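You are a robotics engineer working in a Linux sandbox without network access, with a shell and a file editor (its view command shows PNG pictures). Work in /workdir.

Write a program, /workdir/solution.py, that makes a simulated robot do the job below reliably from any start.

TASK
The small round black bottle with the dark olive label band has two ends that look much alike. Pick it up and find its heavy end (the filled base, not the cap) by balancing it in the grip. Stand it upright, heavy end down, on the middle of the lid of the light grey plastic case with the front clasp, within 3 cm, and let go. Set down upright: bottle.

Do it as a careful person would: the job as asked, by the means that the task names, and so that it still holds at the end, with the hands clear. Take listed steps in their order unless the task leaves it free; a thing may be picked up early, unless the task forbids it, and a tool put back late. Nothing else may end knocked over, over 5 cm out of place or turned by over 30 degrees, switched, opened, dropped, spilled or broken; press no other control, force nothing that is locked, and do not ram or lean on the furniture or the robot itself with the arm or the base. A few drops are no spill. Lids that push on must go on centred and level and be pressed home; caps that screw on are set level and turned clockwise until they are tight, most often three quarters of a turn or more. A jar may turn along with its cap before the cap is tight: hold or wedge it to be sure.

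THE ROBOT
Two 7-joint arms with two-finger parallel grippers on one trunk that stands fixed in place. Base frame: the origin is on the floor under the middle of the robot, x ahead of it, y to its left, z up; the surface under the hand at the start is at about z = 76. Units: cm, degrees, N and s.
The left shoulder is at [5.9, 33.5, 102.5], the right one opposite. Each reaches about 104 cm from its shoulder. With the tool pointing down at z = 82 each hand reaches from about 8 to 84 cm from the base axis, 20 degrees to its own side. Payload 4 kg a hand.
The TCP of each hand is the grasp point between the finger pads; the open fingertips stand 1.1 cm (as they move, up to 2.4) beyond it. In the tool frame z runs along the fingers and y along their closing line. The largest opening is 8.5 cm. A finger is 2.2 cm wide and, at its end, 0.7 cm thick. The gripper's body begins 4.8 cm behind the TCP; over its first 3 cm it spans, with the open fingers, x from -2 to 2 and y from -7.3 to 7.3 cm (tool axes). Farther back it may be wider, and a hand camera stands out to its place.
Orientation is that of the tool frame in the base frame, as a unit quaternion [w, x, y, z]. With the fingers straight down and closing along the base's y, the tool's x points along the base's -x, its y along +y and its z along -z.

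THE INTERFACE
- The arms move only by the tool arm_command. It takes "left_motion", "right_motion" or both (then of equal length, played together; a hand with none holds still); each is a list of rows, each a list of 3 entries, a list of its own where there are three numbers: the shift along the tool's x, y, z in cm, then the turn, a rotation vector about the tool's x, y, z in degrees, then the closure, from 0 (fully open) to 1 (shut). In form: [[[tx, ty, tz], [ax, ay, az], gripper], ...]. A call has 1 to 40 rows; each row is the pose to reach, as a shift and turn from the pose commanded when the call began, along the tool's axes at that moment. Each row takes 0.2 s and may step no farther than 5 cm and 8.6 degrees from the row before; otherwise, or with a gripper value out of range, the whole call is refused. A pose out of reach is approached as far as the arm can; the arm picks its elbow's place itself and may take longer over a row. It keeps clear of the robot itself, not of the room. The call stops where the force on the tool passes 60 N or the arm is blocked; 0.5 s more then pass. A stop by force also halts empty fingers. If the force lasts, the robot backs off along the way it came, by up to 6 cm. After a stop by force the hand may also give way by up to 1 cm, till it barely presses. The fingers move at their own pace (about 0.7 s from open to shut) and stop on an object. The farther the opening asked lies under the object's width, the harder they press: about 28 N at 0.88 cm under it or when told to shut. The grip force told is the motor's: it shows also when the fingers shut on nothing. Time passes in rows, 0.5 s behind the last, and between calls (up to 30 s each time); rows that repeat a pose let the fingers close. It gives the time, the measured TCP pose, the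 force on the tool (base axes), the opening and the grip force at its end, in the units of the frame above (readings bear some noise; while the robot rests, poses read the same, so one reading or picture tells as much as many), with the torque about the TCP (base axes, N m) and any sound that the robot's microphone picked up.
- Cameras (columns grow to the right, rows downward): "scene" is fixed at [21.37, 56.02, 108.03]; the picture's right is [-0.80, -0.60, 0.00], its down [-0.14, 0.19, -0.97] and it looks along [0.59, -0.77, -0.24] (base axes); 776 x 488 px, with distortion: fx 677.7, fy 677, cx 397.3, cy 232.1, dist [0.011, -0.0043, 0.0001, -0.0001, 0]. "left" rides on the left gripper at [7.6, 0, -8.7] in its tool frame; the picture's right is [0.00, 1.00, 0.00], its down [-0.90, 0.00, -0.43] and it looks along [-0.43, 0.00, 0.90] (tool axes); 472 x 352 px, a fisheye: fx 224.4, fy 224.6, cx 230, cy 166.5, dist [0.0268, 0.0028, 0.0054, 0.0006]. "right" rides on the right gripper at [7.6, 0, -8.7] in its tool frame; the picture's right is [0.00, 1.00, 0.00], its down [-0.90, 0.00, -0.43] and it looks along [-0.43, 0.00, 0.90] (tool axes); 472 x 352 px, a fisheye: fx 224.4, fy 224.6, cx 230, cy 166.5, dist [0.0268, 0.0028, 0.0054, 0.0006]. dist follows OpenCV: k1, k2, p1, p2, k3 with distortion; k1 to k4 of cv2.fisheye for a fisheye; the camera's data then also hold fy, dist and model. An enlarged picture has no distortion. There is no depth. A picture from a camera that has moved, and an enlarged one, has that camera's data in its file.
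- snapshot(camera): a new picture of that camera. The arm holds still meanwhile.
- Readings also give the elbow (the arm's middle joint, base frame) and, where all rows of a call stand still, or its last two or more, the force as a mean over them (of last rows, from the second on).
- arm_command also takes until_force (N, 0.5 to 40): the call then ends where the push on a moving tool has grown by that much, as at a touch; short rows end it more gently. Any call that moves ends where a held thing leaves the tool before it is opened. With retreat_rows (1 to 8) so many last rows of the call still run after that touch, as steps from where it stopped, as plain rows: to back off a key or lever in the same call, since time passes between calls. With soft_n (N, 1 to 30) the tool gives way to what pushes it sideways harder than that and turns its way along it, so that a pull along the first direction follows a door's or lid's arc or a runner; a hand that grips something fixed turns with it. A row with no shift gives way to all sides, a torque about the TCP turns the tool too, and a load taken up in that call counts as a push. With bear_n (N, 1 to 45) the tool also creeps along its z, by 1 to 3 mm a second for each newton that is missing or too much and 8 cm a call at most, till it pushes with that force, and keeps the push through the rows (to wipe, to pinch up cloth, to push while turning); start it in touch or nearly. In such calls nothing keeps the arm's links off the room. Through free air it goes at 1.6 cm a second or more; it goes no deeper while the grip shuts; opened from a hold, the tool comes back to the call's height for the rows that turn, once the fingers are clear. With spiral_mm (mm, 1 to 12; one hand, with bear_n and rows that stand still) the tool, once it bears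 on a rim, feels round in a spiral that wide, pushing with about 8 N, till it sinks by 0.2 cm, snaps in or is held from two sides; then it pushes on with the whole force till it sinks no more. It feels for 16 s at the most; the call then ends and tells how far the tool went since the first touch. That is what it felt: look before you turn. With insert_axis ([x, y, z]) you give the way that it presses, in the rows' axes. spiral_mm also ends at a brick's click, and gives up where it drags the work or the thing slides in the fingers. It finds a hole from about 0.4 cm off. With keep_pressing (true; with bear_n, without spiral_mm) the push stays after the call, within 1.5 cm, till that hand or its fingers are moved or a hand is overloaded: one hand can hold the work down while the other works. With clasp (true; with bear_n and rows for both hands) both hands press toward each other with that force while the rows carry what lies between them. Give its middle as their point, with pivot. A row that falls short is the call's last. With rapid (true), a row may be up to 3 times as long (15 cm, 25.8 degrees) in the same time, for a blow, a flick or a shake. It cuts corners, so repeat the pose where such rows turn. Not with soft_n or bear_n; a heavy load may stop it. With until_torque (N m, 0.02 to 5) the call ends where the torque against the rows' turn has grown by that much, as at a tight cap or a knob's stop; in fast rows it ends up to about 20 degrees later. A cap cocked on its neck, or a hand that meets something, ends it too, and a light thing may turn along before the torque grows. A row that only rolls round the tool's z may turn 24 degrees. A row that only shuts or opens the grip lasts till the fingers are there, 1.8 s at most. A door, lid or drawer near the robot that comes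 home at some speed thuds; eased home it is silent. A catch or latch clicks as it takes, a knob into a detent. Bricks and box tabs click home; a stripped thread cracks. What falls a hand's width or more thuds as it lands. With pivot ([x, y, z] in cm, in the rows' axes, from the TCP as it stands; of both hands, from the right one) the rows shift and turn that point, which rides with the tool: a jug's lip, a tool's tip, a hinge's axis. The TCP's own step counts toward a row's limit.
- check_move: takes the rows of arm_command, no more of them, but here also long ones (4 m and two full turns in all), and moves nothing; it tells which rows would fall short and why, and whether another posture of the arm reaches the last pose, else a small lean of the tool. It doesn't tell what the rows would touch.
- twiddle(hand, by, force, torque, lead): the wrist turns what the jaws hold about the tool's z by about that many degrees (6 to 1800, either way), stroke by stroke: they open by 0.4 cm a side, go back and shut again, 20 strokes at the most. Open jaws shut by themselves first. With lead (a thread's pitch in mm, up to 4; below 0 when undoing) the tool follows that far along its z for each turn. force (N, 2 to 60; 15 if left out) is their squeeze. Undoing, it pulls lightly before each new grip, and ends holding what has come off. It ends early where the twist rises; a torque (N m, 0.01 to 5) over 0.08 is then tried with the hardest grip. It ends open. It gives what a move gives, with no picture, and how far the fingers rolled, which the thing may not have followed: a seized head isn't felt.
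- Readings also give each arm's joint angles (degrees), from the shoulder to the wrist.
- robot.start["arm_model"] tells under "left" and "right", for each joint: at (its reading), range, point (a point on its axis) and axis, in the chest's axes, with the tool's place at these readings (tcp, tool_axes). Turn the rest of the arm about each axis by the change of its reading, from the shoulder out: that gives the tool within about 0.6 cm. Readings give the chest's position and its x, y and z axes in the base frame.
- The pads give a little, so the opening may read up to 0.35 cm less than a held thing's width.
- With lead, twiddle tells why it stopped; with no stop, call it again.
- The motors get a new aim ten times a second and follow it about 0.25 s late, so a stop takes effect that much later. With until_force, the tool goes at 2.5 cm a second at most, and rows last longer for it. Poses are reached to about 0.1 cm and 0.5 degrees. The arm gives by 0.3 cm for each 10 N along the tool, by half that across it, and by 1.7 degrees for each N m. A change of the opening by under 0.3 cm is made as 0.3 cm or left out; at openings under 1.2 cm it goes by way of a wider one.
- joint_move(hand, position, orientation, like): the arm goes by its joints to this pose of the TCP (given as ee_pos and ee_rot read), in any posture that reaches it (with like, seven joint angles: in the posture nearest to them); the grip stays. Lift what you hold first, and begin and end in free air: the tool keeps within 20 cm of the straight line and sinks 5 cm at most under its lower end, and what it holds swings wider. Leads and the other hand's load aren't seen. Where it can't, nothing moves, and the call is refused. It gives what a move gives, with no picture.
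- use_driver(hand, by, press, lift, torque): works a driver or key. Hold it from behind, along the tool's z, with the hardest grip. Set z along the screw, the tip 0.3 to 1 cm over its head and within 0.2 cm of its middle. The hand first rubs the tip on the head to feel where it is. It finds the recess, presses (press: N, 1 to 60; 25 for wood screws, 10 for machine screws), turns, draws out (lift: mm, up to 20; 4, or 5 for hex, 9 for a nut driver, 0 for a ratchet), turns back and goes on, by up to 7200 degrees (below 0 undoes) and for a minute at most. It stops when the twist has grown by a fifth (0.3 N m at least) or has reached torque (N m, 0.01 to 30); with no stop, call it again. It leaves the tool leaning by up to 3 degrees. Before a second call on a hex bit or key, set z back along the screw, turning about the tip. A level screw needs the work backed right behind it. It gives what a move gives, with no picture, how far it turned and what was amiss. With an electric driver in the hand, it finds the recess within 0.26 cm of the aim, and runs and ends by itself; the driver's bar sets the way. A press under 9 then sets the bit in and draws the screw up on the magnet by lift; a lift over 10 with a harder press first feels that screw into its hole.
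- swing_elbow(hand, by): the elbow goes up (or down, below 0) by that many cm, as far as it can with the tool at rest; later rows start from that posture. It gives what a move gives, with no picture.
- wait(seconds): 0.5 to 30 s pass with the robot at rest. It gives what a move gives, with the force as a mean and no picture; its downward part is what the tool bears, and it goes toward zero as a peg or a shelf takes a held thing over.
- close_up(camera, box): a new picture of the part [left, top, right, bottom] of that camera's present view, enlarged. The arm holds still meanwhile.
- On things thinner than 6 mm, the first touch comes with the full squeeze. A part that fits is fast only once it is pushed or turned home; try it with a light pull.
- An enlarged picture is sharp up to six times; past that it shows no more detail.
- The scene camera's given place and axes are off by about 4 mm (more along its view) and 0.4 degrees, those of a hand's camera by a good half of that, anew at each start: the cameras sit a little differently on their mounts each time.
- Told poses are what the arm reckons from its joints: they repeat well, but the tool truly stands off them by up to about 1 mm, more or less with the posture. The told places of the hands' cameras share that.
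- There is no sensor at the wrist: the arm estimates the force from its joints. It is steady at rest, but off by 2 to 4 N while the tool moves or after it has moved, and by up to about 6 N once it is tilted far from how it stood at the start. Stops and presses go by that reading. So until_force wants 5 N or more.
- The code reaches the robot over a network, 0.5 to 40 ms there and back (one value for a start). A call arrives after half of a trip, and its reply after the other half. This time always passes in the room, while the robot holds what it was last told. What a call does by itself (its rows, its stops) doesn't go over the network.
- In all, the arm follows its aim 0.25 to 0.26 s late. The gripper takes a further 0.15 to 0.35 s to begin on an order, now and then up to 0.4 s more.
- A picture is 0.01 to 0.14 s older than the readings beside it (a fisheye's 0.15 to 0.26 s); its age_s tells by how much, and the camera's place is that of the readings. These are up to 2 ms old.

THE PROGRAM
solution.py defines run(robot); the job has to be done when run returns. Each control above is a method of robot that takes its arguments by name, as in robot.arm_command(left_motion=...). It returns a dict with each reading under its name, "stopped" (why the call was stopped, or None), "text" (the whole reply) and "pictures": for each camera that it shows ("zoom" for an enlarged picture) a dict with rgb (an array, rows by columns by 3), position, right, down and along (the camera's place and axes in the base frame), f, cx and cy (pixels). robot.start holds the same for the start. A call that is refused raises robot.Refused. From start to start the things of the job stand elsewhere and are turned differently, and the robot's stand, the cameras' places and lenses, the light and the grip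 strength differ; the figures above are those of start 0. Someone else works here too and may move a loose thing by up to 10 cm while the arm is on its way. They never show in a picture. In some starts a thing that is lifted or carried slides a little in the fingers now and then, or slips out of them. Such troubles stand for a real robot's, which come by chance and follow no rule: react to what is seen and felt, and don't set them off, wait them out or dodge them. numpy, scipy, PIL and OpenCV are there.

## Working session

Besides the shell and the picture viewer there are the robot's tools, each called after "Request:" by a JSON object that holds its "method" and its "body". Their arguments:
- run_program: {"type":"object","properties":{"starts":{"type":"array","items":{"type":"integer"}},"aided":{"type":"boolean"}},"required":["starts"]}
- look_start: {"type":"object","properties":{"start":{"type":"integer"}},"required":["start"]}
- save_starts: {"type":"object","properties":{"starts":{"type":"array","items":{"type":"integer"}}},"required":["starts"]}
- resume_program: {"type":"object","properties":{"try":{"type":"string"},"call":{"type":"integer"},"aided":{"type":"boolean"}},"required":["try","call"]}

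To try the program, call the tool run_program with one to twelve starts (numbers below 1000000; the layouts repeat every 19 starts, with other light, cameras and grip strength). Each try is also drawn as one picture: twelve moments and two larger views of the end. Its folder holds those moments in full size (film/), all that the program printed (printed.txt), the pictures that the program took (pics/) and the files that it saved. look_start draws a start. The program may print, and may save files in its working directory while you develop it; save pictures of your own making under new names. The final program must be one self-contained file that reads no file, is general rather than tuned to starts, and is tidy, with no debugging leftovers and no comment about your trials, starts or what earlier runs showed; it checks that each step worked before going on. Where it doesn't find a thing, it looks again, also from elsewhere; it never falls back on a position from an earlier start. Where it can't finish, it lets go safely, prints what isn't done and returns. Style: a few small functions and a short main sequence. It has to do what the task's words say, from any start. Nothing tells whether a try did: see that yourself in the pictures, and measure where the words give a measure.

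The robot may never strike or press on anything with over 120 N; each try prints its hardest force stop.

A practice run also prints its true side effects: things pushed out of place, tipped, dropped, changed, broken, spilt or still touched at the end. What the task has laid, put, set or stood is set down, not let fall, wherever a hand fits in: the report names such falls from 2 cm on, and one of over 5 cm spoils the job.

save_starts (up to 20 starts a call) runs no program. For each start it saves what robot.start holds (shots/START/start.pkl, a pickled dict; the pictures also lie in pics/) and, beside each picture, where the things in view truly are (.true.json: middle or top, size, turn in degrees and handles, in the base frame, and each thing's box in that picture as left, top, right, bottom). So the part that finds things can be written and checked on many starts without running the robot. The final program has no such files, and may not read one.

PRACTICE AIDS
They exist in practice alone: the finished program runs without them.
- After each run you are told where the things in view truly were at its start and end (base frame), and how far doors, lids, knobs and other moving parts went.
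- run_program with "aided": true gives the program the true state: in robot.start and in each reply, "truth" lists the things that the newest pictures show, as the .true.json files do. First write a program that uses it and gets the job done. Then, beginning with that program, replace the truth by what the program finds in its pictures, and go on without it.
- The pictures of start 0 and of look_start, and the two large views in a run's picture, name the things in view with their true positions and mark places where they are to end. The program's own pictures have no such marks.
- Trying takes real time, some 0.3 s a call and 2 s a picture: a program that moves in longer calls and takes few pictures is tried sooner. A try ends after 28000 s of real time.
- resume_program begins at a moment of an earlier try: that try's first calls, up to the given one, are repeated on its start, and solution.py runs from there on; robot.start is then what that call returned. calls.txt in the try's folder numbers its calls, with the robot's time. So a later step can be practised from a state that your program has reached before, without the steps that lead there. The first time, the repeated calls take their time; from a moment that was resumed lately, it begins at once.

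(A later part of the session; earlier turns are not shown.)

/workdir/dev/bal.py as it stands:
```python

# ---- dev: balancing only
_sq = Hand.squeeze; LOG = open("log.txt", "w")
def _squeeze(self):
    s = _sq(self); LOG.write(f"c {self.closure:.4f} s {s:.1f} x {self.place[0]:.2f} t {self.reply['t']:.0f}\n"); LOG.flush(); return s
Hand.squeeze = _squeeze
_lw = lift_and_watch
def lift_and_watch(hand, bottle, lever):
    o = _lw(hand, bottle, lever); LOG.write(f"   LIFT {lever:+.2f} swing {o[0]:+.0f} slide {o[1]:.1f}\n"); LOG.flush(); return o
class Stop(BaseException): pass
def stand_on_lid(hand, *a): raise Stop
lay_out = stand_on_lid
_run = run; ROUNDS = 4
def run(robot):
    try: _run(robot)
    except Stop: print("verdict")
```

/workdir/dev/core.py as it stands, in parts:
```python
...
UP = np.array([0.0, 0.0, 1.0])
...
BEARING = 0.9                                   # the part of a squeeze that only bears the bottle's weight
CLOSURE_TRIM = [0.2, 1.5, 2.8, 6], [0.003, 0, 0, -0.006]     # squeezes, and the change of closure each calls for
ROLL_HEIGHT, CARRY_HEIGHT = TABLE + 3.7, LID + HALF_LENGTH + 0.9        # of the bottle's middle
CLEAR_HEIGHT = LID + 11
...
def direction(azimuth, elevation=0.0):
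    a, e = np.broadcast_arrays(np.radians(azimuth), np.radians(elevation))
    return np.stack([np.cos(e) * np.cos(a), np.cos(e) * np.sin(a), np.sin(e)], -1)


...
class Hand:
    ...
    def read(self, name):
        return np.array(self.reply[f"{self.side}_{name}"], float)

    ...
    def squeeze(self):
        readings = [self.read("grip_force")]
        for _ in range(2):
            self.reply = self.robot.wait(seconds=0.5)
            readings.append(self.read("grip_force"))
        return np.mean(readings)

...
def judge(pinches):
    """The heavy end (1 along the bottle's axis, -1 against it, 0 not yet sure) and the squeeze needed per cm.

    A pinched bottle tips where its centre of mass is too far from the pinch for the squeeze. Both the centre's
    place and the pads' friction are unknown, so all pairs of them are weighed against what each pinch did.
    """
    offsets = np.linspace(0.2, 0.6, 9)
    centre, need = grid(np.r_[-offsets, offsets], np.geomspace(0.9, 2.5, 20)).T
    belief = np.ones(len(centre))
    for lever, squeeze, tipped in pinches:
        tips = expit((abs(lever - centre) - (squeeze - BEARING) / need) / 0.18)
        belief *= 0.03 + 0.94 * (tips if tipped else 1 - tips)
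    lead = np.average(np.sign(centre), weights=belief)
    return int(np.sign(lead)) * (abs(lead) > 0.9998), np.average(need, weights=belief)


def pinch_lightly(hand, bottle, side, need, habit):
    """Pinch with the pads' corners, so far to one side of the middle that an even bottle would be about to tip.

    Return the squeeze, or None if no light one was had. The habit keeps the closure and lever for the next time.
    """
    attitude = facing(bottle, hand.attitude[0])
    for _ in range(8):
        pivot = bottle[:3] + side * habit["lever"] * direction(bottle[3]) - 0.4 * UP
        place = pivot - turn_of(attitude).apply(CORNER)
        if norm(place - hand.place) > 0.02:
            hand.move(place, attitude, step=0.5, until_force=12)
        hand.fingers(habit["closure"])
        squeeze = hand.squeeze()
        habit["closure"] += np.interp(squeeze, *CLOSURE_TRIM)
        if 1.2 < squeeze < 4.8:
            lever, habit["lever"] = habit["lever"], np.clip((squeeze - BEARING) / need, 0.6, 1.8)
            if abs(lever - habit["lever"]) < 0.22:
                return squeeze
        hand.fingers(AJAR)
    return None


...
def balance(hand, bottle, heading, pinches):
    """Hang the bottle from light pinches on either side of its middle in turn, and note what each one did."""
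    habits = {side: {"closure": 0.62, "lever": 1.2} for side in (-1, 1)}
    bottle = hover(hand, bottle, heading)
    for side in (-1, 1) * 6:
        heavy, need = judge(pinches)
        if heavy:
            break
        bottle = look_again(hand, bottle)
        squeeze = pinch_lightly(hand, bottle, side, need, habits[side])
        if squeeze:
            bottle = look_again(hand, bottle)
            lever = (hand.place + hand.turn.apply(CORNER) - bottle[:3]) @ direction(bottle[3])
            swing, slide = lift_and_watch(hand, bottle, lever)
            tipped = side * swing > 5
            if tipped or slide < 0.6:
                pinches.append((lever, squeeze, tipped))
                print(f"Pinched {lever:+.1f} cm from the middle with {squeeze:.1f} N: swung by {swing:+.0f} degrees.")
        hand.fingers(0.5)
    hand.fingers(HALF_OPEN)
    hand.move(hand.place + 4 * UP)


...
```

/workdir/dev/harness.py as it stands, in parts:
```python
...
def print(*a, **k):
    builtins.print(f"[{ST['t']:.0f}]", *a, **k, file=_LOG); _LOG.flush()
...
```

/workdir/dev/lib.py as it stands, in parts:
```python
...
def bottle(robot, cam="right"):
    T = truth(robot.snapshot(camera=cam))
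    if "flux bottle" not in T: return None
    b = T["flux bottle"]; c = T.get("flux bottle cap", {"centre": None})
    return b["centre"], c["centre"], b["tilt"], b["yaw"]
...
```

Request:
{"method": "run_program", "body": {"starts": [82,77,79,76], "aided": true}}

```text
start 82: the program ran to its end; ended at 554 s after 684 calls; force stops 0; side effects: none; picture: runs/043_start82/film.png
truly, at the start (base frame, cm): flux bottle middle [68.1, -16.6, 77.6], turned -93.0 degrees; socket set case middle [68.1, 4.6, 78.0], turned 128.0 degrees; flux bottle cap middle [66.5, -16.5, 77.7], turned -93.0 degrees; desk display middle [77.0, -17.0, 81.0], turned -91.0 degrees; extension cord middle [87.0, -25.3, 76.4]; loyalty card middle [87.4, 21.4, 76.0], turned -101.0 degrees
truly, at the end (base frame, cm): flux bottle middle [69.1, -17.0, 77.6], turned -99.0 degrees; socket set case middle [68.1, 4.6, 78.0], turned 128.0 degrees; flux bottle cap middle [67.5, -16.8, 77.7], turned -99.0 degrees; desk display middle [77.0, -17.0, 81.0], turned -91.0 degrees; extension cord middle [87.0, -25.3, 76.4]; extension cord middle [91.0, -11.7, 76.6]; long screwdriver middle [97.4, -2.0, 77.1], turned 67.0 degrees; screw bag middle [89.5, 3.9, 76.5], its own corners [[84.8, 2.5, 76.5], [90.9, -0.8, 76.4], [94.0, 5.1, 76.5], [88.1, 8.3, 76.6]], 100% lying open; mounting screw middle [90.2, 2.8, 76.2], turned 18.0 degrees; mounting screw middle [89.7, 3.7, 76.3], turned 13.0 degrees; mounting screw middle [89.3, 4.7, 76.3], turned 6.0 degrees; extension cord socket middle [94.2, -34.4, 77.2], turned 20.0 degrees; wire stripper middle [99.6, -5.1, 76.5], turned 68.0 degrees; wire stripper handle middle [100.6, -7.9, 76.5], turned to 0.0 degrees (shut 0.0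, open 18.0); near clamp screw middle [94.0, 5.8, 78.7], turned to 0.0 degrees (shut 720.0, open 0.0); clamp strap middle [95.2, 5.9, 78.5], slid to 0.01 (shut 0.2, open 0.0)
truly, parts that move: near clamp screw turns from 720 (shut) to 0 (open) degrees: 0 at the start, 0 to 0 on the way, 0 at the end; wire stripper handle turns from 0 (shut) to 18 (open) degrees: 0 at the start, 0 to 0 on the way, 0 at the end; spinner wheel turns from 0 (shut) to 360 (open) degrees: -0 at the start, -0 to -0 on the way, -0 at the end; clamp strap slides from 2 (shut) to 0 (open) mm: 0.1 at the start, 0.1 to 0.1 on the way, 0.1 at the end; far clamp screw turns from 720 (shut) to 0 (open) degrees: 0 at the start, 0 to 0 on the way, 0 at the end
Not done: the heavy end is not found, and the bottle is not seen to stand upright in the middle of the lid.

start 77: the program ran to its end; ended at 716 s after 841 calls; force stops 0; side effects: none; picture: runs/043_start77/film.png
truly, at the start (base frame, cm): flux bottle middle [63.1, -11.6, 77.6], turned -93.0 degrees; socket set case middle [66.3, 8.6, 78.0], turned -106.0 degrees; flux bottle cap middle [61.5, -11.5, 77.7], turned -93.0 degrees; desk display middle [72.0, -12.0, 81.0], turned -91.0 degrees; loyalty card middle [82.4, 26.4, 76.0], turned -101.0 degrees; extension cord middle [82.0, -20.3, 76.4]; black patch cable middle [78.3, 49.1, 76.3]; plastic vial middle [86.3, 35.9, 76.4], turned -86.0 degrees; white dimmer knob middle [89.2, 17.6, 81.4], turned to 0.0 degrees (shut 0.0, open 300.0); narrow screw tin lid middle [91.7, 31.6, 83.4], turned -90.0 degrees; white dimmer middle [89.2, 17.6, 79.3], turned -82.0 degrees; extension cord socket middle [89.2, -29.3, 77.2], turned 20.0 degrees; string light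 bundle middle [84.6, -46.2, 78.2], turned -78.0 degrees; narrow screw tin middle [91.7, 31.6, 81.8], turned -90.0 degrees; wide screw tin lid middle [91.0, 31.5, 79.6], turned -90.0 degrees; screw bag middle [84.5, 8.9, 76.5], its own corners [[79.8, 7.5, 76.5], [85.9, 4.2, 76.4], [89.0, 10.1, 76.5], [83.1, 13.3, 76.6]], 100% lying open
truly, at the end (base frame, cm): flux bottle middle [63.7, -12.6, 77.6], turned -100.0 degrees; socket set case middle [66.3, 8.6, 78.0], turned -106.0 degrees; flux bottle cap middle [62.2, -12.3, 77.7], turned -100.0 degrees; desk display middle [72.0, -12.0, 81.0], turned -91.0 degrees; extension cord middle [82.0, -20.3, 76.4]; extension cord middle [86.0, -6.6, 76.6]; long screwdriver middle [92.4, 3.0, 77.1], turned 67.0 degrees; screw bag middle [84.5, 8.9, 76.5], its own corners [[79.8, 7.5, 76.5], [85.9, 4.2, 76.4], [89.0, 10.1, 76.5], [83.1, 13.3, 76.6]], 100% lying open; mounting screw middle [85.2, 7.8, 76.2], turned 18.0 degrees; mounting screw middle [84.7, 8.7, 76.3], turned 13.0 degrees; extension cord socket middle [89.2, -29.3, 77.2], turned 20.0 degrees; mounting screw middle [84.3, 9.7, 76.3], turned 6.0 degrees; wire stripper middle [94.6, -0.1, 76.5], turned 68.0 degrees; wire stripper handle middle [95.6, -2.9, 76.5], turned to 0.0 degrees (shut 0.0, open 18.0); near clamp screw middle [89.0, 10.8, 78.7], turned to 0.0 degrees (shut 720.0, open 0.0); clamp strap middle [90.2, 10.9, 78.5], slid to 0.01 (shut 0.2, open 0.0)
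truly, parts that move: white dimmer knob turns from 0 (shut) to 300 (open) degrees: 0 at the start, 0 to 0 on the way, 0 at the end; wire stripper handle turns from 0 (shut) to 18 (open) degrees: 0 at the start, 0 to 0 on the way, 0 at the end; spinner wheel turns from 0 (shut) to 360 (open) degrees: -0 at the start, -0 to -0 on the way, -0 at the end; clamp strap slides from 2 (shut) to 0 (open) mm: 0.1 at the start, 0.1 to 0.1 on the way, 0.1 at the end; near clamp screw turns from 720 (shut) to 0 (open) degrees: 0 at the start, 0 to 0 on the way, 0 at the end
Not done: the heavy end is not found, and the bottle is not seen to stand upright in the middle of the lid.

start 79: the program ran to its end; ended at 1122 s after 1198 calls; force stops 0; side effects: none; picture: runs/043_start79/film.png
truly, at the start (base frame, cm): flux bottle middle [63.1, -6.6, 77.6], turned -93.0 degrees; socket set case middle [67.4, 14.6, 78.0], turned -63.0 degrees; flux bottle cap middle [61.5, -6.5, 77.7], turned -93.0 degrees; desk display middle [72.0, -7.0, 81.0], turned -91.0 degrees; extension cord middle [82.0, -15.3, 76.4]; loyalty card middle [82.4, 31.4, 76.0], turned -101.0 degrees; screw bag middle [84.5, 13.9, 76.5], its own corners [[79.8, 12.5, 76.5], [85.9, 9.2, 76.4], [89.0, 15.1, 76.5], [83.1, 18.3, 76.6]], 100% lying open; white dimmer knob middle [89.2, 22.6, 81.4], turned to 0.0 degrees (shut 0.0, open 300.0)
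truly, at the end (base frame, cm): flux bottle middle [64.0, -4.4, 77.6], turned -93.0 degrees; socket set case middle [67.4, 14.6, 78.0], turned -63.0 degrees; flux bottle cap middle [62.4, -4.3, 77.7], turned -93.0 degrees; desk display middle [72.0, -7.0, 81.0], turned -91.0 degrees; extension cord middle [82.0, -15.3, 76.4]; extension cord middle [86.0, -1.7, 76.6]; long screwdriver middle [92.4, 8.0, 77.1], turned 67.0 degrees; screw bag middle [84.5, 13.9, 76.5], its own corners [[79.8, 12.5, 76.5], [85.9, 9.2, 76.4], [89.0, 15.1, 76.5], [83.1, 18.3, 76.6]], 100% lying open; mounting screw middle [85.2, 12.8, 76.2], turned 18.0 degrees; mounting screw middle [84.7, 13.7, 76.3], turned 13.0 degrees; mounting screw middle [84.3, 14.7, 76.3], turned 6.0 degrees; wire stripper middle [94.6, 4.9, 76.5], turned 68.0 degrees; near clamp screw middle [89.0, 15.8, 78.7], turned to 0.0 degrees (shut 720.0, open 0.0); extension cord socket middle [89.2, -24.4, 77.2], turned 20.0 degrees; wire stripper handle middle [95.6, 2.1, 76.5], turned to 0.0 degrees (shut 0.0, open 18.0); clamp strap middle [90.2, 15.9, 78.5], slid to 0.01 (shut 0.2, open 0.0)
truly, parts that move: white dimmer knob turns from 0 (shut) to 300 (open) degrees: 0 at the start, 0 to 0 on the way, 0 at the end; wire stripper handle turns from 0 (shut) to 18 (open) degrees: 0 at the start, 0 to 0 on the way, 0 at the end; spinner wheel turns from 0 (shut) to 360 (open) degrees: -0 at the start, -0 to -0 on the way, -0 at the end; clamp strap slides from 2 (shut) to 0 (open) mm: 0.1 at the start, 0.1 to 0.1 on the way, 0.1 at the end; near clamp screw turns from 720 (shut) to 0 (open) degrees: 0 at the start, 0 to 0 on the way, 0 at the end
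Not done: the heavy end is not found, and the bottle is not seen to stand upright in the middle of the lid.

start 76: the program ran to its end; ended at 725 s after 846 calls; force stops 0; side effects: none; picture: runs/043_start76/film.png
truly, at the start (base frame, cm): flux bottle middle [68.1, -6.6, 77.6], turned -93.0 degrees; socket set case middle [72.8, 14.0, 78.0], turned -79.0 degrees; flux bottle cap middle [66.5, -6.5, 77.7], turned -93.0 degrees; desk display middle [77.0, -7.0, 81.0], turned -91.0 degrees; extension cord middle [87.0, -15.3, 76.4]; string light bundle middle [89.6, -41.2, 78.2], turned -78.0 degrees; extension cord socket middle [94.2, -24.3, 77.2], turned 20.0 degrees
truly, at the end (base frame, cm): flux bottle middle [68.8, -9.1, 77.6], turned -98.0 degrees; socket set case middle [72.8, 14.0, 78.0], turned -79.0 degrees; flux bottle cap middle [67.2, -8.9, 77.7], turned -98.0 degrees; desk display middle [77.0, -7.0, 81.0], turned -91.0 degrees; extension cord middle [87.0, -15.3, 76.4]; extension cord middle [91.0, -1.6, 76.6]; long screwdriver middle [97.4, 8.0, 77.1], turned 67.0 degrees; extension cord socket middle [94.2, -24.3, 77.2], turned 20.0 degrees; screw bag middle [89.5, 13.9, 76.5], its own corners [[84.8, 12.5, 76.5], [90.9, 9.2, 76.4], [94.0, 15.1, 76.5], [88.1, 18.3, 76.6]], 100% lying open; mounting screw middle [90.2, 12.8, 76.2], turned 18.0 degrees; mounting screw middle [89.7, 13.7, 76.3], turned 13.0 degrees; mounting screw middle [89.3, 14.7, 76.3], turned 6.0 degrees; wire stripper middle [99.6, 4.9, 76.5], turned 68.0 degrees; wire stripper handle middle [100.6, 2.1, 76.5], turned to 0.0 degrees (shut 0.0, open 18.0); near clamp screw middle [94.0, 15.8, 78.7], turned to 0.0 degrees (shut 720.0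, open 0.0); clamp strap middle [95.2, 15.9, 78.5], slid to 0.01 (shut 0.2, open 0.0)
truly, parts that move: near clamp screw turns from 720 (shut) to 0 (open) degrees: 0 at the start, 0 to 0 on the way, 0 at the end; wire stripper handle turns from 0 (shut) to 18 (open) degrees: 0 at the start, 0 to 0 on the way, 0 at the end; clamp strap slides from 2 (shut) to 0 (open) mm: 0.1 at the start, 0.1 to 0.1 on the way, 0.1 at the end; spinner wheel turns from 0 (shut) to 360 (open) degrees: -0 at the start, -0 to -0 on the way, -0 at the end
Not done: the heavy end is not found, and the bottle is not seen to stand upright in the middle of the lid.
```

```bash
cd /workdir; cp dev/final_v2.py solution.py; paste <(cut -d' ' -f2,4,6,8,10,12 runs/043_start82/log.txt) <(cut -d' ' -f4,6,8,10,12 runs/043_start77/log.txt) <(cut -d' ' -f4,6,8,10,12 runs/043_start79/log.txt) <(cut -d' ' -f4,6,8,10,12 runs/043_start76/log.txt) | column -t -s$'\t'
```

```text
bash: column: command not found
```

```bash
cd /workdir; paste <(cut -d' ' -f2,4,6,8,10,12 runs/043_start82/log.txt) <(cut -d' ' -f4,6,8,10,12 runs/043_start77/log.txt) <(cut -d' ' -f4,6,8,10,12 runs/043_start79/log.txt) <(cut -d' ' -f4,6,8,10,12 runs/043_start76/log.txt) | expand -t 30
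```

```text
0.4 -1.8 0.620 3.0 -2 0.0     -1.8 0.620 3.3 -20 0.0        -1.8 0.623 1.0 -2 1.2         -1.8 0.620 3.4 -22 0.0
0.4 +1.8 0.631 3.9 +0 0.1     +1.8 0.631 3.4 -3 0.3         +1.8 0.628 2.7 +6 0.1         +1.8 0.631 3.2 +0 0.4
0.4 -1.3 0.623 3.6 -2 0.0     -1.2 0.623 4.1 -2 0.0         -1.2 0.626 1.5 -2 1.2         -1.2 0.623 3.7 -2 0.1
0.4 +1.2 0.634 3.8 -2 0.1     +1.2 0.634 3.7 -4 0.4         +1.2 0.631 2.6 +6 0.1         +1.2 0.633 3.4 -2 0.3
0.3 -1.8 0.619 4.3 +0 0.0     -1.8 0.623 3.7 -6 0.1         -1.8 0.622 1.3 -2 1.2         -1.8 0.623 3.6 -4 0.0
0.3 +1.8 0.634 4.7 +0 0.1     +1.8 0.633 3.7 +0 0.2         +1.7 0.634 1.7 +0 1.2         +1.8 0.632 3.3 +10 0.9
0.3 -1.2 0.619 2.9 -10 0.0    -1.2 0.626 3.4 -4 0.0         -1.2 0.625 17.1 -2 1.2        -1.2 0.626 3.4 -2 0.0
0.3 +1.2 0.630 3.2 -2 0.1     +1.2 0.634 3.8 -2 0.3         +1.2 0.630 17.3 +0 1.2        +1.2 0.633 3.8 -3 0.2
0.2 -1.8 0.619 3.4 -20 0.1    -1.8 0.622 1.8 +0 1.2         -1.8 0.621 1.6 +0 1.2         -1.8 0.623 3.5 -3 0.0
0.2 +1.8 0.633 3.4 -2 0.1     +1.8 0.634 3.7 -2 0.3         +1.8 0.633 1.4 +0 1.1         +1.8 0.633 3.4 +3 0.0
0.2 -1.2 0.622 4.0 -2 0.0     -1.2 0.625 3.6 -8 0.1         -1.1 0.624 22.5 -2 1.2        -1.2 0.626 3.5 -20 0.3
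0.2 +1.2 0.634 3.4 +0 0.2     +1.1 0.633 3.4 -2 0.3         +1.2 0.633 3.2 +0 0.2         +1.2 0.634 3.4 +0 0.2
0.1 -1.8 0.622 3.1 -21 0.1    -1.8 0.622 3.8 -10 0.1        -1.8 0.620 17.5 -2 1.2        -1.8 0.622 1.8 +0 1.2
0.1 +1.8 0.634 4.2 -3 0.3     +1.8 0.633 3.0 +10 0.2        +1.8 0.629 22.4 +0 1.1        +1.8 0.634 3.8 +4 0.5
0.1 -1.2 0.622 2.5 -14 0.1    -1.2 0.622 3.5 -2 0.1         -1.2 0.626 2.7 -24 0.3        -1.2 0.622 3.5 -21 0.3
0.1 +1.2 0.630 4.1 +0 0.1     +1.1 0.634 3.5 -2 0.3         +1.2 0.632 17.3 +0 1.1        +1.2 0.633 3.7 +0 0.2
0.4 -1.8 0.622 3.3 -10 0.1    -1.8 0.622 4.6 -2 0.0         -1.8 0.622 1.6 -2 1.2         -1.8 0.622 3.4 -14 0.0
0.4 +1.9 0.633 3.7 +3 0.1     +1.8 0.630 4.1 +0 0.2         +1.8 0.632 2.6 +8 0.3         +1.8 0.629 3.1 +16 0.4
0.4 -1.2 0.625 3.7 -2 0.0     -1.2 0.625 3.3 -2 0.3         -1.2 0.625 1.8 -2 1.2         -1.2 0.625 3.4 -2 0.3
0.4 +1.2 0.630 3.3 +0 0.0     +1.2 0.633 3.6 -4 0.2         +1.1 0.628 25.2 +2 1.1        +1.2 0.632 3.7 -2 0.0
0.3 -1.8 0.620 2.5 -20 0.2    -1.8 0.622 3.7 -8 0.2         -1.8 0.621 1.4 -2 1.2         -1.8 0.623 3.5 -4 0.0
0.3 +1.8 0.630 4.4 -3 0.2     +1.8 0.633 3.5 -2 0.3         +1.7 0.628 2.6 +20 0.3        +1.8 0.632 3.3 +16 0.3
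0.3 -1.2 0.620 2.7 -12 0.0    -1.2 0.625 3.6 -2 0.0         -1.2 0.624 17.1 -2 1.2        -1.2 0.626 3.6 -4 0.3
0.3 +1.3 0.633 3.5 +0 0.0     +1.2 0.634 3.6 -3 0.3         +1.2 0.631 1.8 +0 1.1         +1.1 0.634 3.3 +0 0.2
0.2 -1.8 0.620 3.5 -20 0.1    -1.8 0.622 3.4 -14 0.0        -1.8 0.620 17.3 -2 1.2        -1.9 0.622 2.1 +0 1.2
0.2 +1.8 0.633 4.5 -3 0.2     +1.8 0.633 4.1 -2 0.2         +1.8 0.634 1.6 +0 1.2         +1.8 0.634 3.6 +0 0.3
0.2 -1.2 0.620 2.7 -14 0.0    -1.2 0.625 3.4 -9 0.1         -1.2 0.623 25.3 +0 1.2        -1.2 0.622 3.5 -2 0.2
0.2 +1.2 0.634 3.7 -3 0.1     +1.2 0.634 3.6 -3 0.4         +1.2 0.634 3.1 -3 0.3         +1.2 0.633 3.5 -2 0.0
0.1 -1.8 0.623 3.9 -21 0.2    -1.8 0.623 3.6 -6 0.1         -1.8 0.623 3.1 -8 0.7         -1.8 0.622 3.3 -10 0.2
0.1 +1.8 0.634 3.7 +0 0.0     +1.8 0.633 3.8 +0 0.2         +1.8 0.634 3.3 +8 0.2         +1.8 0.633 3.1 +9 0.2
0.1 -1.2 0.626 4.3 +0 0.0     -1.2 0.626 3.7 +0 0.0         -1.2 0.626 1.8 +0 1.2         -1.2 0.625 3.1 -21 0.4
0.1 +1.2 0.633 4.1 +2 0.1     +1.2 0.634 3.8 -3 0.4         +1.2 0.634 3.5 -2 0.2         +1.2 0.634 3.3 +2 0.3
```

```bash
cd /workdir; python3 - <<'E'
s=open('dev/final_v2.py').read()
def rep(a,b):
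    global s
    assert s.count(a)==1,a
    s=s.replace(a,b)
rep('''ROLL_HEIGHT, CARRY''','''CLOSURE_TRIM = [0.2, 1.5, 2.8, 6], [0.003, 0, 0, -0.006]        # squeezes, and the change of closure they call for
PINCH_DEPTH = [0.68, 1], [0.14, 0.4]            # shares of the full hold, and how far under the axis they pinch
ROLL_HEIGHT, CARRY''')
rep('''and the squeeze needed per cm.

    A pinched bottle tips where its centre of mass is too far from the pinch for the squeeze.''','''and the hold needed per cm.

    A pinched bottle tips where its centre of mass is too far from the pinch for the hold.''')
rep('''for lever, squeeze, tipped in pinches:
        tips = expit((abs(lever - centre) - (squeeze - BEARING) / need) / 0.18)''','''for lever, hold, tipped in pinches:
        tips = expit((abs(lever - centre) - hold / need) / 0.18)''')
rep('''    Return the squeeze, or None if no light one was had. The habit keeps the closure and lever for the next time.
''','''    Where the bottle is too short for that reach, a shallower pinch lessens the hold instead. Return the hold,
    or None if no light one was had. The habit keeps the closure and the reach for the next time.
''')
rep('''        pivot = bottle[:3] + side * habit["lever"] * direction(bottle[3]) - 0.4 * UP
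''','''        reach, share = habit["reach"], min(1.7 / habit["reach"], 1)
        pivot = bottle[:3] + side * share * reach * direction(bottle[3]) - np.interp(share, *PINCH_DEPTH) * UP
''')
rep('''        if 1.2 < squeeze < 4.8:
            lever, habit["lever"] = habit["lever"], np.clip((squeeze - BEARING) / need, 0.6, 1.8)
            if abs(lever - habit["lever"]) < 0.22:
                return squeeze
        else:
            habit["closure"] += 0.005 if squeeze <= 1.2 else -0.005
''','''        habit["closure"] += np.interp(squeeze, *CLOSURE_TRIM)
        if 1.2 < squeeze < 4.8:
            habit["reach"] = np.clip((squeeze - BEARING) / need, 0.6, 2.5)
            if share * abs(reach - habit["reach"]) < 0.22:
                return share * (squeeze - BEARING)
''')
rep('''"lever": 1.2}''','''"reach": 1.2}''')
rep('''        squeeze = pinch_lightly(hand, bottle, side, need, habits[side])
        if squeeze:''','''        hold = pinch_lightly(hand, bottle, side, need, habits[side])
        if hold:''')
rep('''pinches.append((lever, squeeze, tipped))
                print(f"Pinched {lever:+.1f} cm from the middle with {squeeze:.1f} N: swung by {swing:+.0f} degrees.")''','''pinches.append((lever, hold, tipped))
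                print(f"Pinched {lever:+.1f} cm from the middle with a hold of {hold:.1f} N: swung by {swing:+.0f} degrees.")''')
open('dev/core.py','w').write(s)
E
sed -i 's/x {self.place\[0\]:.2f} t/z {self.place[2]:.2f} t/' dev/bal.py
cat dev/core.py dev/bal.py > solution.py; awk 'length>120' dev/core.py
```

```text
                print(f"Pinched {lever:+.1f} cm from the middle with a hold of {hold:.1f} N: swung by {swing:+.0f} degrees.")
```

Request:
{"method": "run_program", "body": {"starts": [82,77,85,78,76,79], "aided": true}}

```text
start 82: the program ran to its end; ended at 273 s after 326 calls; force stops 0; side effects: none; picture: runs/044_start82/film.png
truly, at the start (base frame, cm): flux bottle middle [68.1, -16.6, 77.6], turned -93.0 degrees; socket set case middle [68.1, 4.6, 78.0], turned 128.0 degrees; flux bottle cap middle [66.5, -16.5, 77.7], turned -93.0 degrees; desk display middle [77.0, -17.0, 81.0], turned -91.0 degrees; extension cord middle [87.0, -25.3, 76.4]; loyalty card middle [87.4, 21.4, 76.0], turned -101.0 degrees
truly, at the end (base frame, cm): flux bottle middle [68.1, -17.1, 77.7], turned -97.0 degrees; socket set case middle [68.1, 4.6, 78.0], turned 128.0 degrees; flux bottle cap middle [66.5, -17.0, 77.7], turned -97.0 degrees; desk display middle [77.0, -17.0, 81.0], turned -91.0 degrees; black patch cable middle [83.3, 44.1, 76.3]
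truly, parts that move: near clamp screw turns from 720 (shut) to 0 (open) degrees: 0 at the start, 0 to 0 on the way, 0 at the end; wire stripper handle turns from 0 (shut) to 18 (open) degrees: 0 at the start, 0 to 0 on the way, 0 at the end; spinner wheel turns from 0 (shut) to 360 (open) degrees: -0 at the start, -0 to -0 on the way, -0 at the end; clamp strap slides from 2 (shut) to 0 (open) mm: 0.1 at the start, 0.1 to 0.1 on the way, 0.1 at the end; far clamp screw turns from 720 (shut) to 0 (open) degrees: 0 at the start, 0 to 0 on the way, 0 at the end
Pinched -1.2 cm from the middle with a hold of 1.9 N: swung by -6 degrees.
Pinched +1.3 cm from the middle with a hold of 2.3 N: swung by +2 degrees.
Pinched -1.2 cm from the middle with a hold of 2.1 N: swung by -3 degrees.
Pinched +1.7 cm from the middle with a hold of 2.2 N: swung by +4 degrees.
Pinched -1.7 cm from the middle with a hold of 2.4 N: swung by -21 degrees.
Pinched +1.7 cm from the middle with a hold of 2.3 N: swung by +0 degrees.
Pinched -1.8 cm from the middle with a hold of 2.3 N: swung by -18 degrees.
Pinched +1.8 cm from the middle with a hold of 2.4 N: swung by +0 degrees.
Pinched -1.7 cm from the middle with a hold of 2.4 N: swung by -10 degrees.
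verdict

start 77: the program ran to its end; ended at 440 s after 535 calls; force stops 0; side effects: none; picture: runs/044_start77/film.png
truly, at the start (base frame, cm): flux bottle middle [63.1, -11.6, 77.6], turned -93.0 degrees; socket set case middle [66.3, 8.6, 78.0], turned -106.0 degrees; flux bottle cap middle [61.5, -11.5, 77.7], turned -93.0 degrees; desk display middle [72.0, -12.0, 81.0], turned -91.0 degrees; loyalty card middle [82.4, 26.4, 76.0], turned -101.0 degrees; extension cord middle [82.0, -20.3, 76.4]; black patch cable middle [78.3, 49.1, 76.3]; plastic vial middle [86.3, 35.9, 76.4], turned -86.0 degrees; white dimmer knob middle [89.2, 17.6, 81.4], turned to 0.0 degrees (shut 0.0, open 300.0); narrow screw tin lid middle [91.7, 31.6, 83.4], turned -90.0 degrees; white dimmer middle [89.2, 17.6, 79.3], turned -82.0 degrees; extension cord socket middle [89.2, -29.3, 77.2], turned 20.0 degrees; string light bundle middle [84.6, -46.2, 78.2], turned -78.0 degrees; narrow screw tin middle [91.7, 31.6, 81.8], turned -90.0 degrees; wide screw tin lid middle [91.0, 31.5, 79.6], turned -90.0 degrees; screw bag middle [84.5, 8.9, 76.5], its own corners [[79.8, 7.5, 76.5], [85.9, 4.2, 76.4], [89.0, 10.1, 76.5], [83.1, 13.3, 76.6]], 100% lying open
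truly, at the end (base frame, cm): flux bottle middle [63.5, -11.6, 77.6], turned -97.0 degrees; socket set case middle [66.3, 8.6, 78.0], turned -106.0 degrees; flux bottle cap middle [62.0, -11.4, 77.7], turned -97.0 degrees; desk display middle [72.0, -12.0, 81.0], turned -91.0 degrees; black patch cable middle [78.3, 49.1, 76.3]; extension cord middle [82.0, -20.3, 76.4]; extension cord middle [86.0, -6.6, 76.6]; screw bag middle [84.5, 8.9, 76.5], its own corners [[79.8, 7.5, 76.5], [85.9, 4.2, 76.4], [89.0, 10.1, 76.5], [83.1, 13.3, 76.6]], 100% lying open; loyalty card middle [82.4, 26.4, 76.0], turned -101.0 degrees; long screwdriver middle [92.4, 3.0, 77.1], turned 67.0 degrees
truly, parts that move: white dimmer knob turns from 0 (shut) to 300 (open) degrees: 0 at the start, 0 to 0 on the way, 0 at the end; wire stripper handle turns from 0 (shut) to 18 (open) degrees: 0 at the start, 0 to 0 on the way, 0 at the end; spinner wheel turns from 0 (shut) to 360 (open) degrees: -0 at the start, -0 to -0 on the way, -0 at the end; clamp strap slides from 2 (shut) to 0 (open) mm: 0.1 at the start, 0.1 to 0.1 on the way, 0.1 at the end; near clamp screw turns from 720 (shut) to 0 (open) degrees: 0 at the start, 0 to 0 on the way, 0 at the end
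Pinched -1.2 cm from the middle with a hold of 2.0 N: swung by -2 degrees.
Pinched +1.7 cm from the middle with a hold of 2.2 N: swung by -2 degrees.
Pinched -1.7 cm from the middle with a hold of 1.7 N: swung by -22 degrees.
Pinched +1.6 cm from the middle with a hold of 2.0 N: swung by +8 degrees.
Pinched -1.8 cm from the middle with a hold of 2.2 N: swung by -22 degrees.
Pinched -1.4 cm from the middle with a hold of 2.5 N: swung by -2 degrees.
Pinched +1.5 cm from the middle with a hold of 2.2 N: swung by +0 degrees.
Pinched -1.7 cm from the middle with a hold of 2.0 N: swung by -22 degrees.
Pinched +1.7 cm from the middle with a hold of 2.2 N: swung by -2 degrees.
Pinched -1.7 cm from the middle with a hold of 2.3 N: swung by -2 degrees.
Pinched +1.7 cm from the middle with a hold of 2.0 N: swung by -2 degrees.
Pinched -1.2 cm from the middle with a hold of 1.6 N: swung by -6 degrees.
Pinched +1.7 cm from the middle with a hold of 2.0 N: swung by +0 degrees.
Pinched -1.7 cm from the middle with a hold of 2.2 N: swung by -22 degrees.
Pinched +1.7 cm from the middle with a hold of 1.9 N: swung by +0 degrees.
verdict

start 85: the program ran to its end; ended at 359 s after 447 calls; force stops 0; side effects: none; picture: runs/044_start85/film.png
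truly, at the start (base frame, cm): flux bottle middle [68.1, -16.6, 77.6], turned -93.0 degrees; socket set case middle [71.5, 6.3, 78.0], turned -95.0 degrees; flux bottle cap middle [66.5, -16.5, 77.7], turned -93.0 degrees; desk display middle [77.0, -17.0, 81.0], turned -91.0 degrees; extension cord middle [87.0, -25.3, 76.4]
truly, at the end (base frame, cm): flux bottle middle [68.7, -15.6, 77.7], turned -91.0 degrees; socket set case middle [71.5, 6.3, 78.0], turned -95.0 degrees; flux bottle cap middle [67.1, -15.6, 77.7], turned -91.0 degrees; desk display middle [77.0, -17.0, 81.0], turned -91.0 degrees; black patch cable middle [83.3, 44.1, 76.3]
truly, parts that move: near clamp screw turns from 720 (shut) to 0 (open) degrees: 0 at the start, 0 to 0 on the way, 0 at the end; wire stripper handle turns from 0 (shut) to 18 (open) degrees: 0 at the start, 0 to 0 on the way, 0 at the end; clamp strap slides from 2 (shut) to 0 (open) mm: 0.1 at the start, 0.1 to 0.1 on the way, 0.1 at the end
Pinched -1.2 cm from the middle with a hold of 2.1 N: swung by -22 degrees.
Pinched +1.3 cm from the middle with a hold of 2.1 N: swung by +0 degrees.
Pinched -1.0 cm from the middle with a hold of 1.5 N: swung by -2 degrees.
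Pinched +1.7 cm from the middle with a hold of 2.2 N: swung by +3 degrees.
Pinched +1.7 cm from the middle with a hold of 2.1 N: swung by +4 degrees.
Pinched -1.7 cm from the middle with a hold of 2.3 N: swung by -8 degrees.
Pinched +1.6 cm from the middle with a hold of 2.0 N: swung by -2 degrees.
Pinched -1.7 cm from the middle with a hold of 2.4 N: swung by -3 degrees.
Pinched +1.7 cm from the middle with a hold of 1.9 N: swung by +3 degrees.
Pinched -1.7 cm from the middle with a hold of 2.1 N: swung by -22 degrees.
Pinched +1.7 cm from the middle with a hold of 2.1 N: swung by -2 degrees.
Pinched -1.2 cm from the middle with a hold of 1.3 N: swung by -8 degrees.
verdict

start 78: the program ran to its end; ended at 341 s after 425 calls; force stops 0; side effects: none; picture: runs/044_start78/film.png
truly, at the start (base frame, cm): flux bottle middle [68.1, -16.6, 77.6], turned -93.0 degrees; socket set case middle [70.2, 6.2, 78.0], turned -69.0 degrees; flux bottle cap middle [66.5, -16.5, 77.7], turned -93.0 degrees; desk display middle [77.0, -17.0, 81.0], turned -91.0 degrees; extension cord middle [87.0, -25.3, 76.4]; loyalty card middle [87.4, 21.4, 76.0], turned -101.0 degrees
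truly, at the end (base frame, cm): flux bottle middle [68.2, -16.9, 77.7], turned -98.0 degrees; socket set case middle [70.2, 6.2, 78.0], turned -69.0 degrees; flux bottle cap middle [66.6, -16.7, 77.7], turned -98.0 degrees; desk display middle [77.0, -17.0, 81.0], turned -91.0 degrees; black patch cable middle [83.3, 44.1, 76.3]
truly, parts that move: near clamp screw turns from 720 (shut) to 0 (open) degrees: 0 at the start, 0 to 0 on the way, 0 at the end; wire stripper handle turns from 0 (shut) to 18 (open) degrees: 0 at the start, 0 to 0 on the way, 0 at the end; clamp strap slides from 2 (shut) to 0 (open) mm: 0.1 at the start, 0.1 to 0.1 on the way, 0.1 at the end
Pinched +1.6 cm from the middle with a hold of 2.5 N: swung by +3 degrees.
Pinched -1.7 cm from the middle with a hold of 2.3 N: swung by -2 degrees.
Pinched +1.7 cm from the middle with a hold of 1.8 N: swung by -4 degrees.
Pinched -1.7 cm from the middle with a hold of 1.8 N: swung by -22 degrees.
Pinched +1.7 cm from the middle with a hold of 1.8 N: swung by -2 degrees.
Pinched -1.7 cm from the middle with a hold of 1.6 N: swung by -24 degrees.
Pinched +1.7 cm from the middle with a hold of 2.2 N: swung by -2 degrees.
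Pinched -1.7 cm from the middle with a hold of 2.1 N: swung by -2 degrees.
Pinched +1.7 cm from the middle with a hold of 1.9 N: swung by -2 degrees.
Pinched -1.7 cm from the middle with a hold of 2.0 N: swung by -20 degrees.
Pinched +1.7 cm from the middle with a hold of 1.7 N: swung by +0 degrees.
Pinched -1.7 cm from the middle with a hold of 1.7 N: swung by -22 degrees.
verdict

start 76: the program ran to its end; ended at 367 s after 430 calls; force stops 0; side effects: none; picture: runs/044_start76/film.png
truly, at the start (base frame, cm): flux bottle middle [68.1, -6.6, 77.6], turned -93.0 degrees; socket set case middle [72.8, 14.0, 78.0], turned -79.0 degrees; flux bottle cap middle [66.5, -6.5, 77.7], turned -93.0 degrees; desk display middle [77.0, -7.0, 81.0], turned -91.0 degrees; extension cord middle [87.0, -15.3, 76.4]; string light bundle middle [89.6, -41.2, 78.2], turned -78.0 degrees; extension cord socket middle [94.2, -24.3, 77.2], turned 20.0 degrees
truly, at the end (base frame, cm): flux bottle middle [67.9, -6.9, 77.6], turned -91.0 degrees; socket set case middle [72.8, 14.0, 78.0], turned -79.0 degrees; flux bottle cap middle [66.3, -6.9, 77.7], turned -91.0 degrees; desk display middle [77.0, -7.0, 81.0], turned -91.0 degrees; extension cord middle [87.0, -15.3, 76.4]
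truly, parts that move: near clamp screw turns from 720 (shut) to 0 (open) degrees: 0 at the start, 0 to 0 on the way, 0 at the end; wire stripper handle turns from 0 (shut) to 18 (open) degrees: 0 at the start, 0 to 0 on the way, 0 at the end; clamp strap slides from 2 (shut) to 0 (open) mm: 0.1 at the start, 0.1 to 0.1 on the way, 0.1 at the end
Pinched -1.7 cm from the middle with a hold of 2.6 N: swung by -20 degrees.
Pinched +1.2 cm from the middle with a hold of 2.1 N: swung by +0 degrees.
Pinched -1.3 cm from the middle with a hold of 2.5 N: swung by +0 degrees.
Pinched -1.5 cm from the middle with a hold of 2.0 N: swung by -24 degrees.
Pinched +1.7 cm from the middle with a hold of 2.5 N: swung by +2 degrees.
Pinched -1.4 cm from the middle with a hold of 2.0 N: swung by -22 degrees.
Pinched -1.4 cm from the middle with a hold of 2.2 N: swung by -20 degrees.
Pinched +1.5 cm from the middle with a hold of 2.4 N: swung by -2 degrees.
Pinched -1.5 cm from the middle with a hold of 2.0 N: swung by -24 degrees.
Pinched +1.6 cm from the middle with a hold of 2.3 N: swung by -2 degrees.
verdict

start 79: the program ran to its end; ended at 158 s after 196 calls; force stops 0; side effects: none; picture: runs/044_start79/film.png
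truly, at the start (base frame, cm): flux bottle middle [63.1, -6.6, 77.6], turned -93.0 degrees; socket set case middle [67.4, 14.6, 78.0], turned -63.0 degrees; flux bottle cap middle [61.5, -6.5, 77.7], turned -93.0 degrees; desk display middle [72.0, -7.0, 81.0], turned -91.0 degrees; extension cord middle [82.0, -15.3, 76.4]; loyalty card middle [82.4, 31.4, 76.0], turned -101.0 degrees; screw bag middle [84.5, 13.9, 76.5], its own corners [[79.8, 12.5, 76.5], [85.9, 9.2, 76.4], [89.0, 15.1, 76.5], [83.1, 18.3, 76.6]], 100% lying open; white dimmer knob middle [89.2, 22.6, 81.4], turned to 0.0 degrees (shut 0.0, open 300.0)
truly, at the end (base frame, cm): flux bottle middle [63.0, -6.8, 77.7], turned -94.0 degrees; socket set case middle [67.4, 14.6, 78.0], turned -63.0 degrees; flux bottle cap middle [61.4, -6.6, 77.7], turned -94.0 degrees; desk display middle [72.0, -7.0, 81.0], turned -91.0 degrees; extension cord middle [82.0, -15.3, 76.4]; extension cord middle [86.0, -1.7, 76.6]; black patch cable middle [78.3, 54.1, 76.3]; loyalty card middle [82.4, 31.4, 76.0], turned -101.0 degrees; screw bag middle [84.5, 13.9, 76.5], its own corners [[79.8, 12.5, 76.5], [85.9, 9.2, 76.4], [89.0, 15.1, 76.5], [83.1, 18.3, 76.6]], 100% lying open
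truly, parts that move: white dimmer knob turns from 0 (shut) to 300 (open) degrees: 0 at the start, 0 to 0 on the way, 0 at the end; wire stripper handle turns from 0 (shut) to 18 (open) degrees: 0 at the start, 0 to 0 on the way, 0 at the end; spinner wheel turns from 0 (shut) to 360 (open) degrees: -0 at the start, -0 to -0 on the way, -0 at the end; clamp strap slides from 2 (shut) to 0 (open) mm: 0.1 at the start, 0.1 to 0.1 on the way, 0.1 at the end; near clamp screw turns from 720 (shut) to 0 (open) degrees: 0 at the start, 0 to 0 on the way, 0 at the end
Pinched -0.6 cm from the middle with a hold of 1.3 N: swung by -15 degrees.
Pinched +0.6 cm from the middle with a hold of 1.2 N: swung by +0 degrees.
Pinched -0.8 cm from the middle with a hold of 0.4 N: swung by -24 degrees.
Pinched +0.6 cm from the middle with a hold of 0.3 N: swung by +2 degrees.
Pinched -0.6 cm from the middle with a hold of 0.8 N: swung by -27 degrees.
Pinched +0.6 cm from the middle with a hold of 0.7 N: swung by -3 degrees.
Pinched -0.6 cm from the middle with a hold of 1.1 N: swung by -10 degrees.
verdict
```

```bash
cd /workdir; cp dev/final_v2.py solution.py; for d in runs/044_*; do echo "== $d"; awk '/^c/{printf "%s ", $4; z=$6} /LIFT/{print "z" z, $0}' $d/log.txt; done
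```

```text
== runs/044_start76
2.0 0.8 2.9 3.7 1.1 3.6 z79.70    LIFT -1.71 swing -20 slide 0.3
1.0 0.2 0.1 3.0 z79.67    LIFT +1.17 swing +0 slide 0.3
3.1 3.4 z79.67    LIFT -1.29 swing +0 slide 0.1
1.2 0.3 3.0 3.6 0.6 3.1 3.9 0.7 2.4 0.3 3.1 1.0 2.9 z79.67    LIFT -1.48 swing -24 slide 0.1
1.3 3.4 4.1 0.4 3.5 0.6 3.5 z79.69    LIFT +1.65 swing +2 slide 0.3
2.9 z79.67    LIFT -1.40 swing -22 slide 0.3
1.3 3.5 0.3 3.1 3.9 0.5 3.0 3.7 3.1 z79.67    LIFT -1.36 swing -20 slide 0.4
1.4 3.7 0.3 3.2 0.5 3.3 z79.67    LIFT +1.53 swing -2 slide 0.4
2.9 z79.67    LIFT -1.46 swing -24 slide 0.1
1.1 3.2 z79.67    LIFT +1.61 swing -2 slide 0.4
== runs/044_start77
2.9 z79.67    LIFT -1.15 swing -2 slide 0.0
2.0 0.3 0.1 3.4 0.4 3.3 z79.72    LIFT +1.68 swing -2 slide 0.4
2.9 4.6 0.8 3.5 z79.93    LIFT -1.68 swing -22 slide 0.0
1.2 3.9 0.3 2.8 0.4 3.4 3.4 z79.83    LIFT +1.57 swing +8 slide 0.1
3.7 0.8 3.4 z79.78    LIFT -1.77 swing -22 slide 0.0
1.2 3.3 3.8 0.5 3.1 4.0 0.3 3.1 0.3 3.1 3.4 z79.67    LIFT -1.41 swing -2 slide 0.0
1.5 3.2 0.6 3.1 z79.67    LIFT +1.53 swing +0 slide 0.2
3.6 0.3 3.4 z79.83    LIFT -1.71 swing -22 slide 0.0
0.9 3.4 3.4 z79.77    LIFT +1.68 swing -2 slide 0.3
3.5 z79.77    LIFT -1.71 swing -2 slide 0.0
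1.0 3.1 z79.76    LIFT +1.72 swing -2 slide 0.3
2.5 z79.67    LIFT -1.17 swing -6 slide 0.0
0.1 1.0 0.3 3.2 0.6 3.3 z79.80    LIFT +1.70 swing +0 slide 0.3
3.1 4.9 0.5 3.3 z79.76    LIFT -1.75 swing -22 slide 0.0
0.8 3.2 z79.83    LIFT +1.65 swing +0 slide 0.3
== runs/044_start78
2.2 0.4 3.3 1.6 3.0 4.2 1.2 3.6 1.3 0.3 0.1 3.4 0.6 3.4 z79.67    LIFT +1.58 swing +3 slide 0.1
3.5 0.4 3.6 z79.78    LIFT -1.72 swing -2 slide 0.0
1.4 0.5 3.7 3.5 z79.93    LIFT +1.70 swing -4 slide 0.3
3.9 0.4 3.6 z79.93    LIFT -1.72 swing -22 slide 0.0
1.1 0.2 3.4 z79.91    LIFT +1.71 swing -2 slide 0.2
0.3 3.2 z79.93    LIFT -1.71 swing -24 slide 0.0
0.8 3.9 z79.90    LIFT +1.72 swing -2 slide 0.2
3.7 z79.87    LIFT -1.72 swing -2 slide 0.0
1.0 3.7 z79.93    LIFT +1.73 swing -2 slide 0.3
3.9 z79.93    LIFT -1.73 swing -20 slide 0.2
1.3 3.7 0.5 3.3 z79.93    LIFT +1.67 swing +0 slide 0.2
3.1 0.8 3.2 z79.87    LIFT -1.66 swing -22 slide 0.1
== runs/044_start79
1.8 2.2 z79.67    LIFT -0.58 swing -15 slide 0.2
0.1 1.6 0.2 0.1 2.1 z79.67    LIFT +0.57 swing +0 slide 0.1
1.3 z79.67    LIFT -0.81 swing -24 slide 0.4
1.2 z79.67    LIFT +0.63 swing +2 slide 0.0
1.7 z79.67    LIFT -0.55 swing -27 slide 0.7
1.6 z79.67    LIFT +0.57 swing -3 slide 0.0
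1.2 0.2 2.0 z79.67    LIFT -0.57 swing -10 slide 0.2
== runs/044_start82
2.8 z79.67    LIFT -1.20 swing -6 slide 0.0
1.3 0.5 0.3 3.2 1.1 3.2 z79.67    LIFT +1.32 swing +2 slide 0.1
3.0 z79.67    LIFT -1.17 swing -3 slide 0.2
1.4 0.5 3.2 1.2 3.1 z79.67    LIFT +1.71 swing +4 slide 0.0
3.2 4.3 0.8 3.1 0.4 3.4 z79.70    LIFT -1.73 swing -21 slide 0.0
0.8 3.2 z79.67    LIFT +1.67 swing +0 slide 0.1
3.9 0.8 3.3 0.3 3.3 z79.73    LIFT -1.76 swing -18 slide 0.0
1.1 3.8 4.2 0.4 3.2 0.7 3.3 z79.69    LIFT +1.79 swing +0 slide 0.1
3.7 4.0 z79.85    LIFT -1.74 swing -10 slide 0.0
== runs/044_start85
3.0 z79.67    LIFT -1.18 swing -22 slide 0.3
0.1 1.8 0.5 3.4 0.2 3.0 z79.67    LIFT +1.33 swing +0 slide 0.2
2.6 2.4 z79.67    LIFT -1.01 swing -2 slide 0.1
2.9 3.6 0.5 3.3 z79.76    LIFT +1.65 swing +3 slide 0.3
1.7 0.3 3.3 2.2 2.7 4.2 0.8 3.1 1.7 3.4 0.4 3.2 z79.76    LIFT +1.71 swing +4 slide 0.4
3.5 3.8 z79.85    LIFT -1.69 swing -8 slide 0.1
1.3 3.5 0.2 3.2 z79.77    LIFT +1.65 swing -2 slide 0.3
3.1 0.8 3.3 z79.68    LIFT -1.70 swing -3 slide 0.0
1.0 3.5 3.4 z79.87    LIFT +1.71 swing +3 slide 0.2
3.6 0.6 3.0 0.6 3.2 z79.76    LIFT -1.68 swing -22 slide 0.0
1.2 3.5 z79.84    LIFT +1.69 swing -2 slide 0.3
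2.2 z79.67    LIFT -1.19 swing -8 slide 0.1
```

```bash
cd /workdir; cp dev/core.py dev/core_trim.py; python3 - <<'E'
s=open('dev/core.py').read()
def rep(a,b):
    global s
    assert s.count(a)==1,a
    s=s.replace(a,b)
rep('''CLOSURE_TRIM = [0.2, 1.5, 2.8, 6], [0.003, 0, 0, -0.006]        # squeezes, and the change of closure they call for
''','')
rep('''        habit["closure"] += np.interp(squeeze, *CLOSURE_TRIM)
''','')
rep('''                return share * (squeeze - BEARING)
''','''                return share * (squeeze - BEARING)
        else:
            habit["closure"] += 0.005 if squeeze <= 1.2 else -0.005
''')
rep('''cm from the middle with a hold of {hold:.1f} N: swung by''','''cm from the middle, hold {hold:.1f} N: swung by''')
open('dev/core.py','w').write(s)
E
cat dev/core.py dev/bal.py > solution.py; awk 'length>120' dev/core.py
```

```text
(no output)
```

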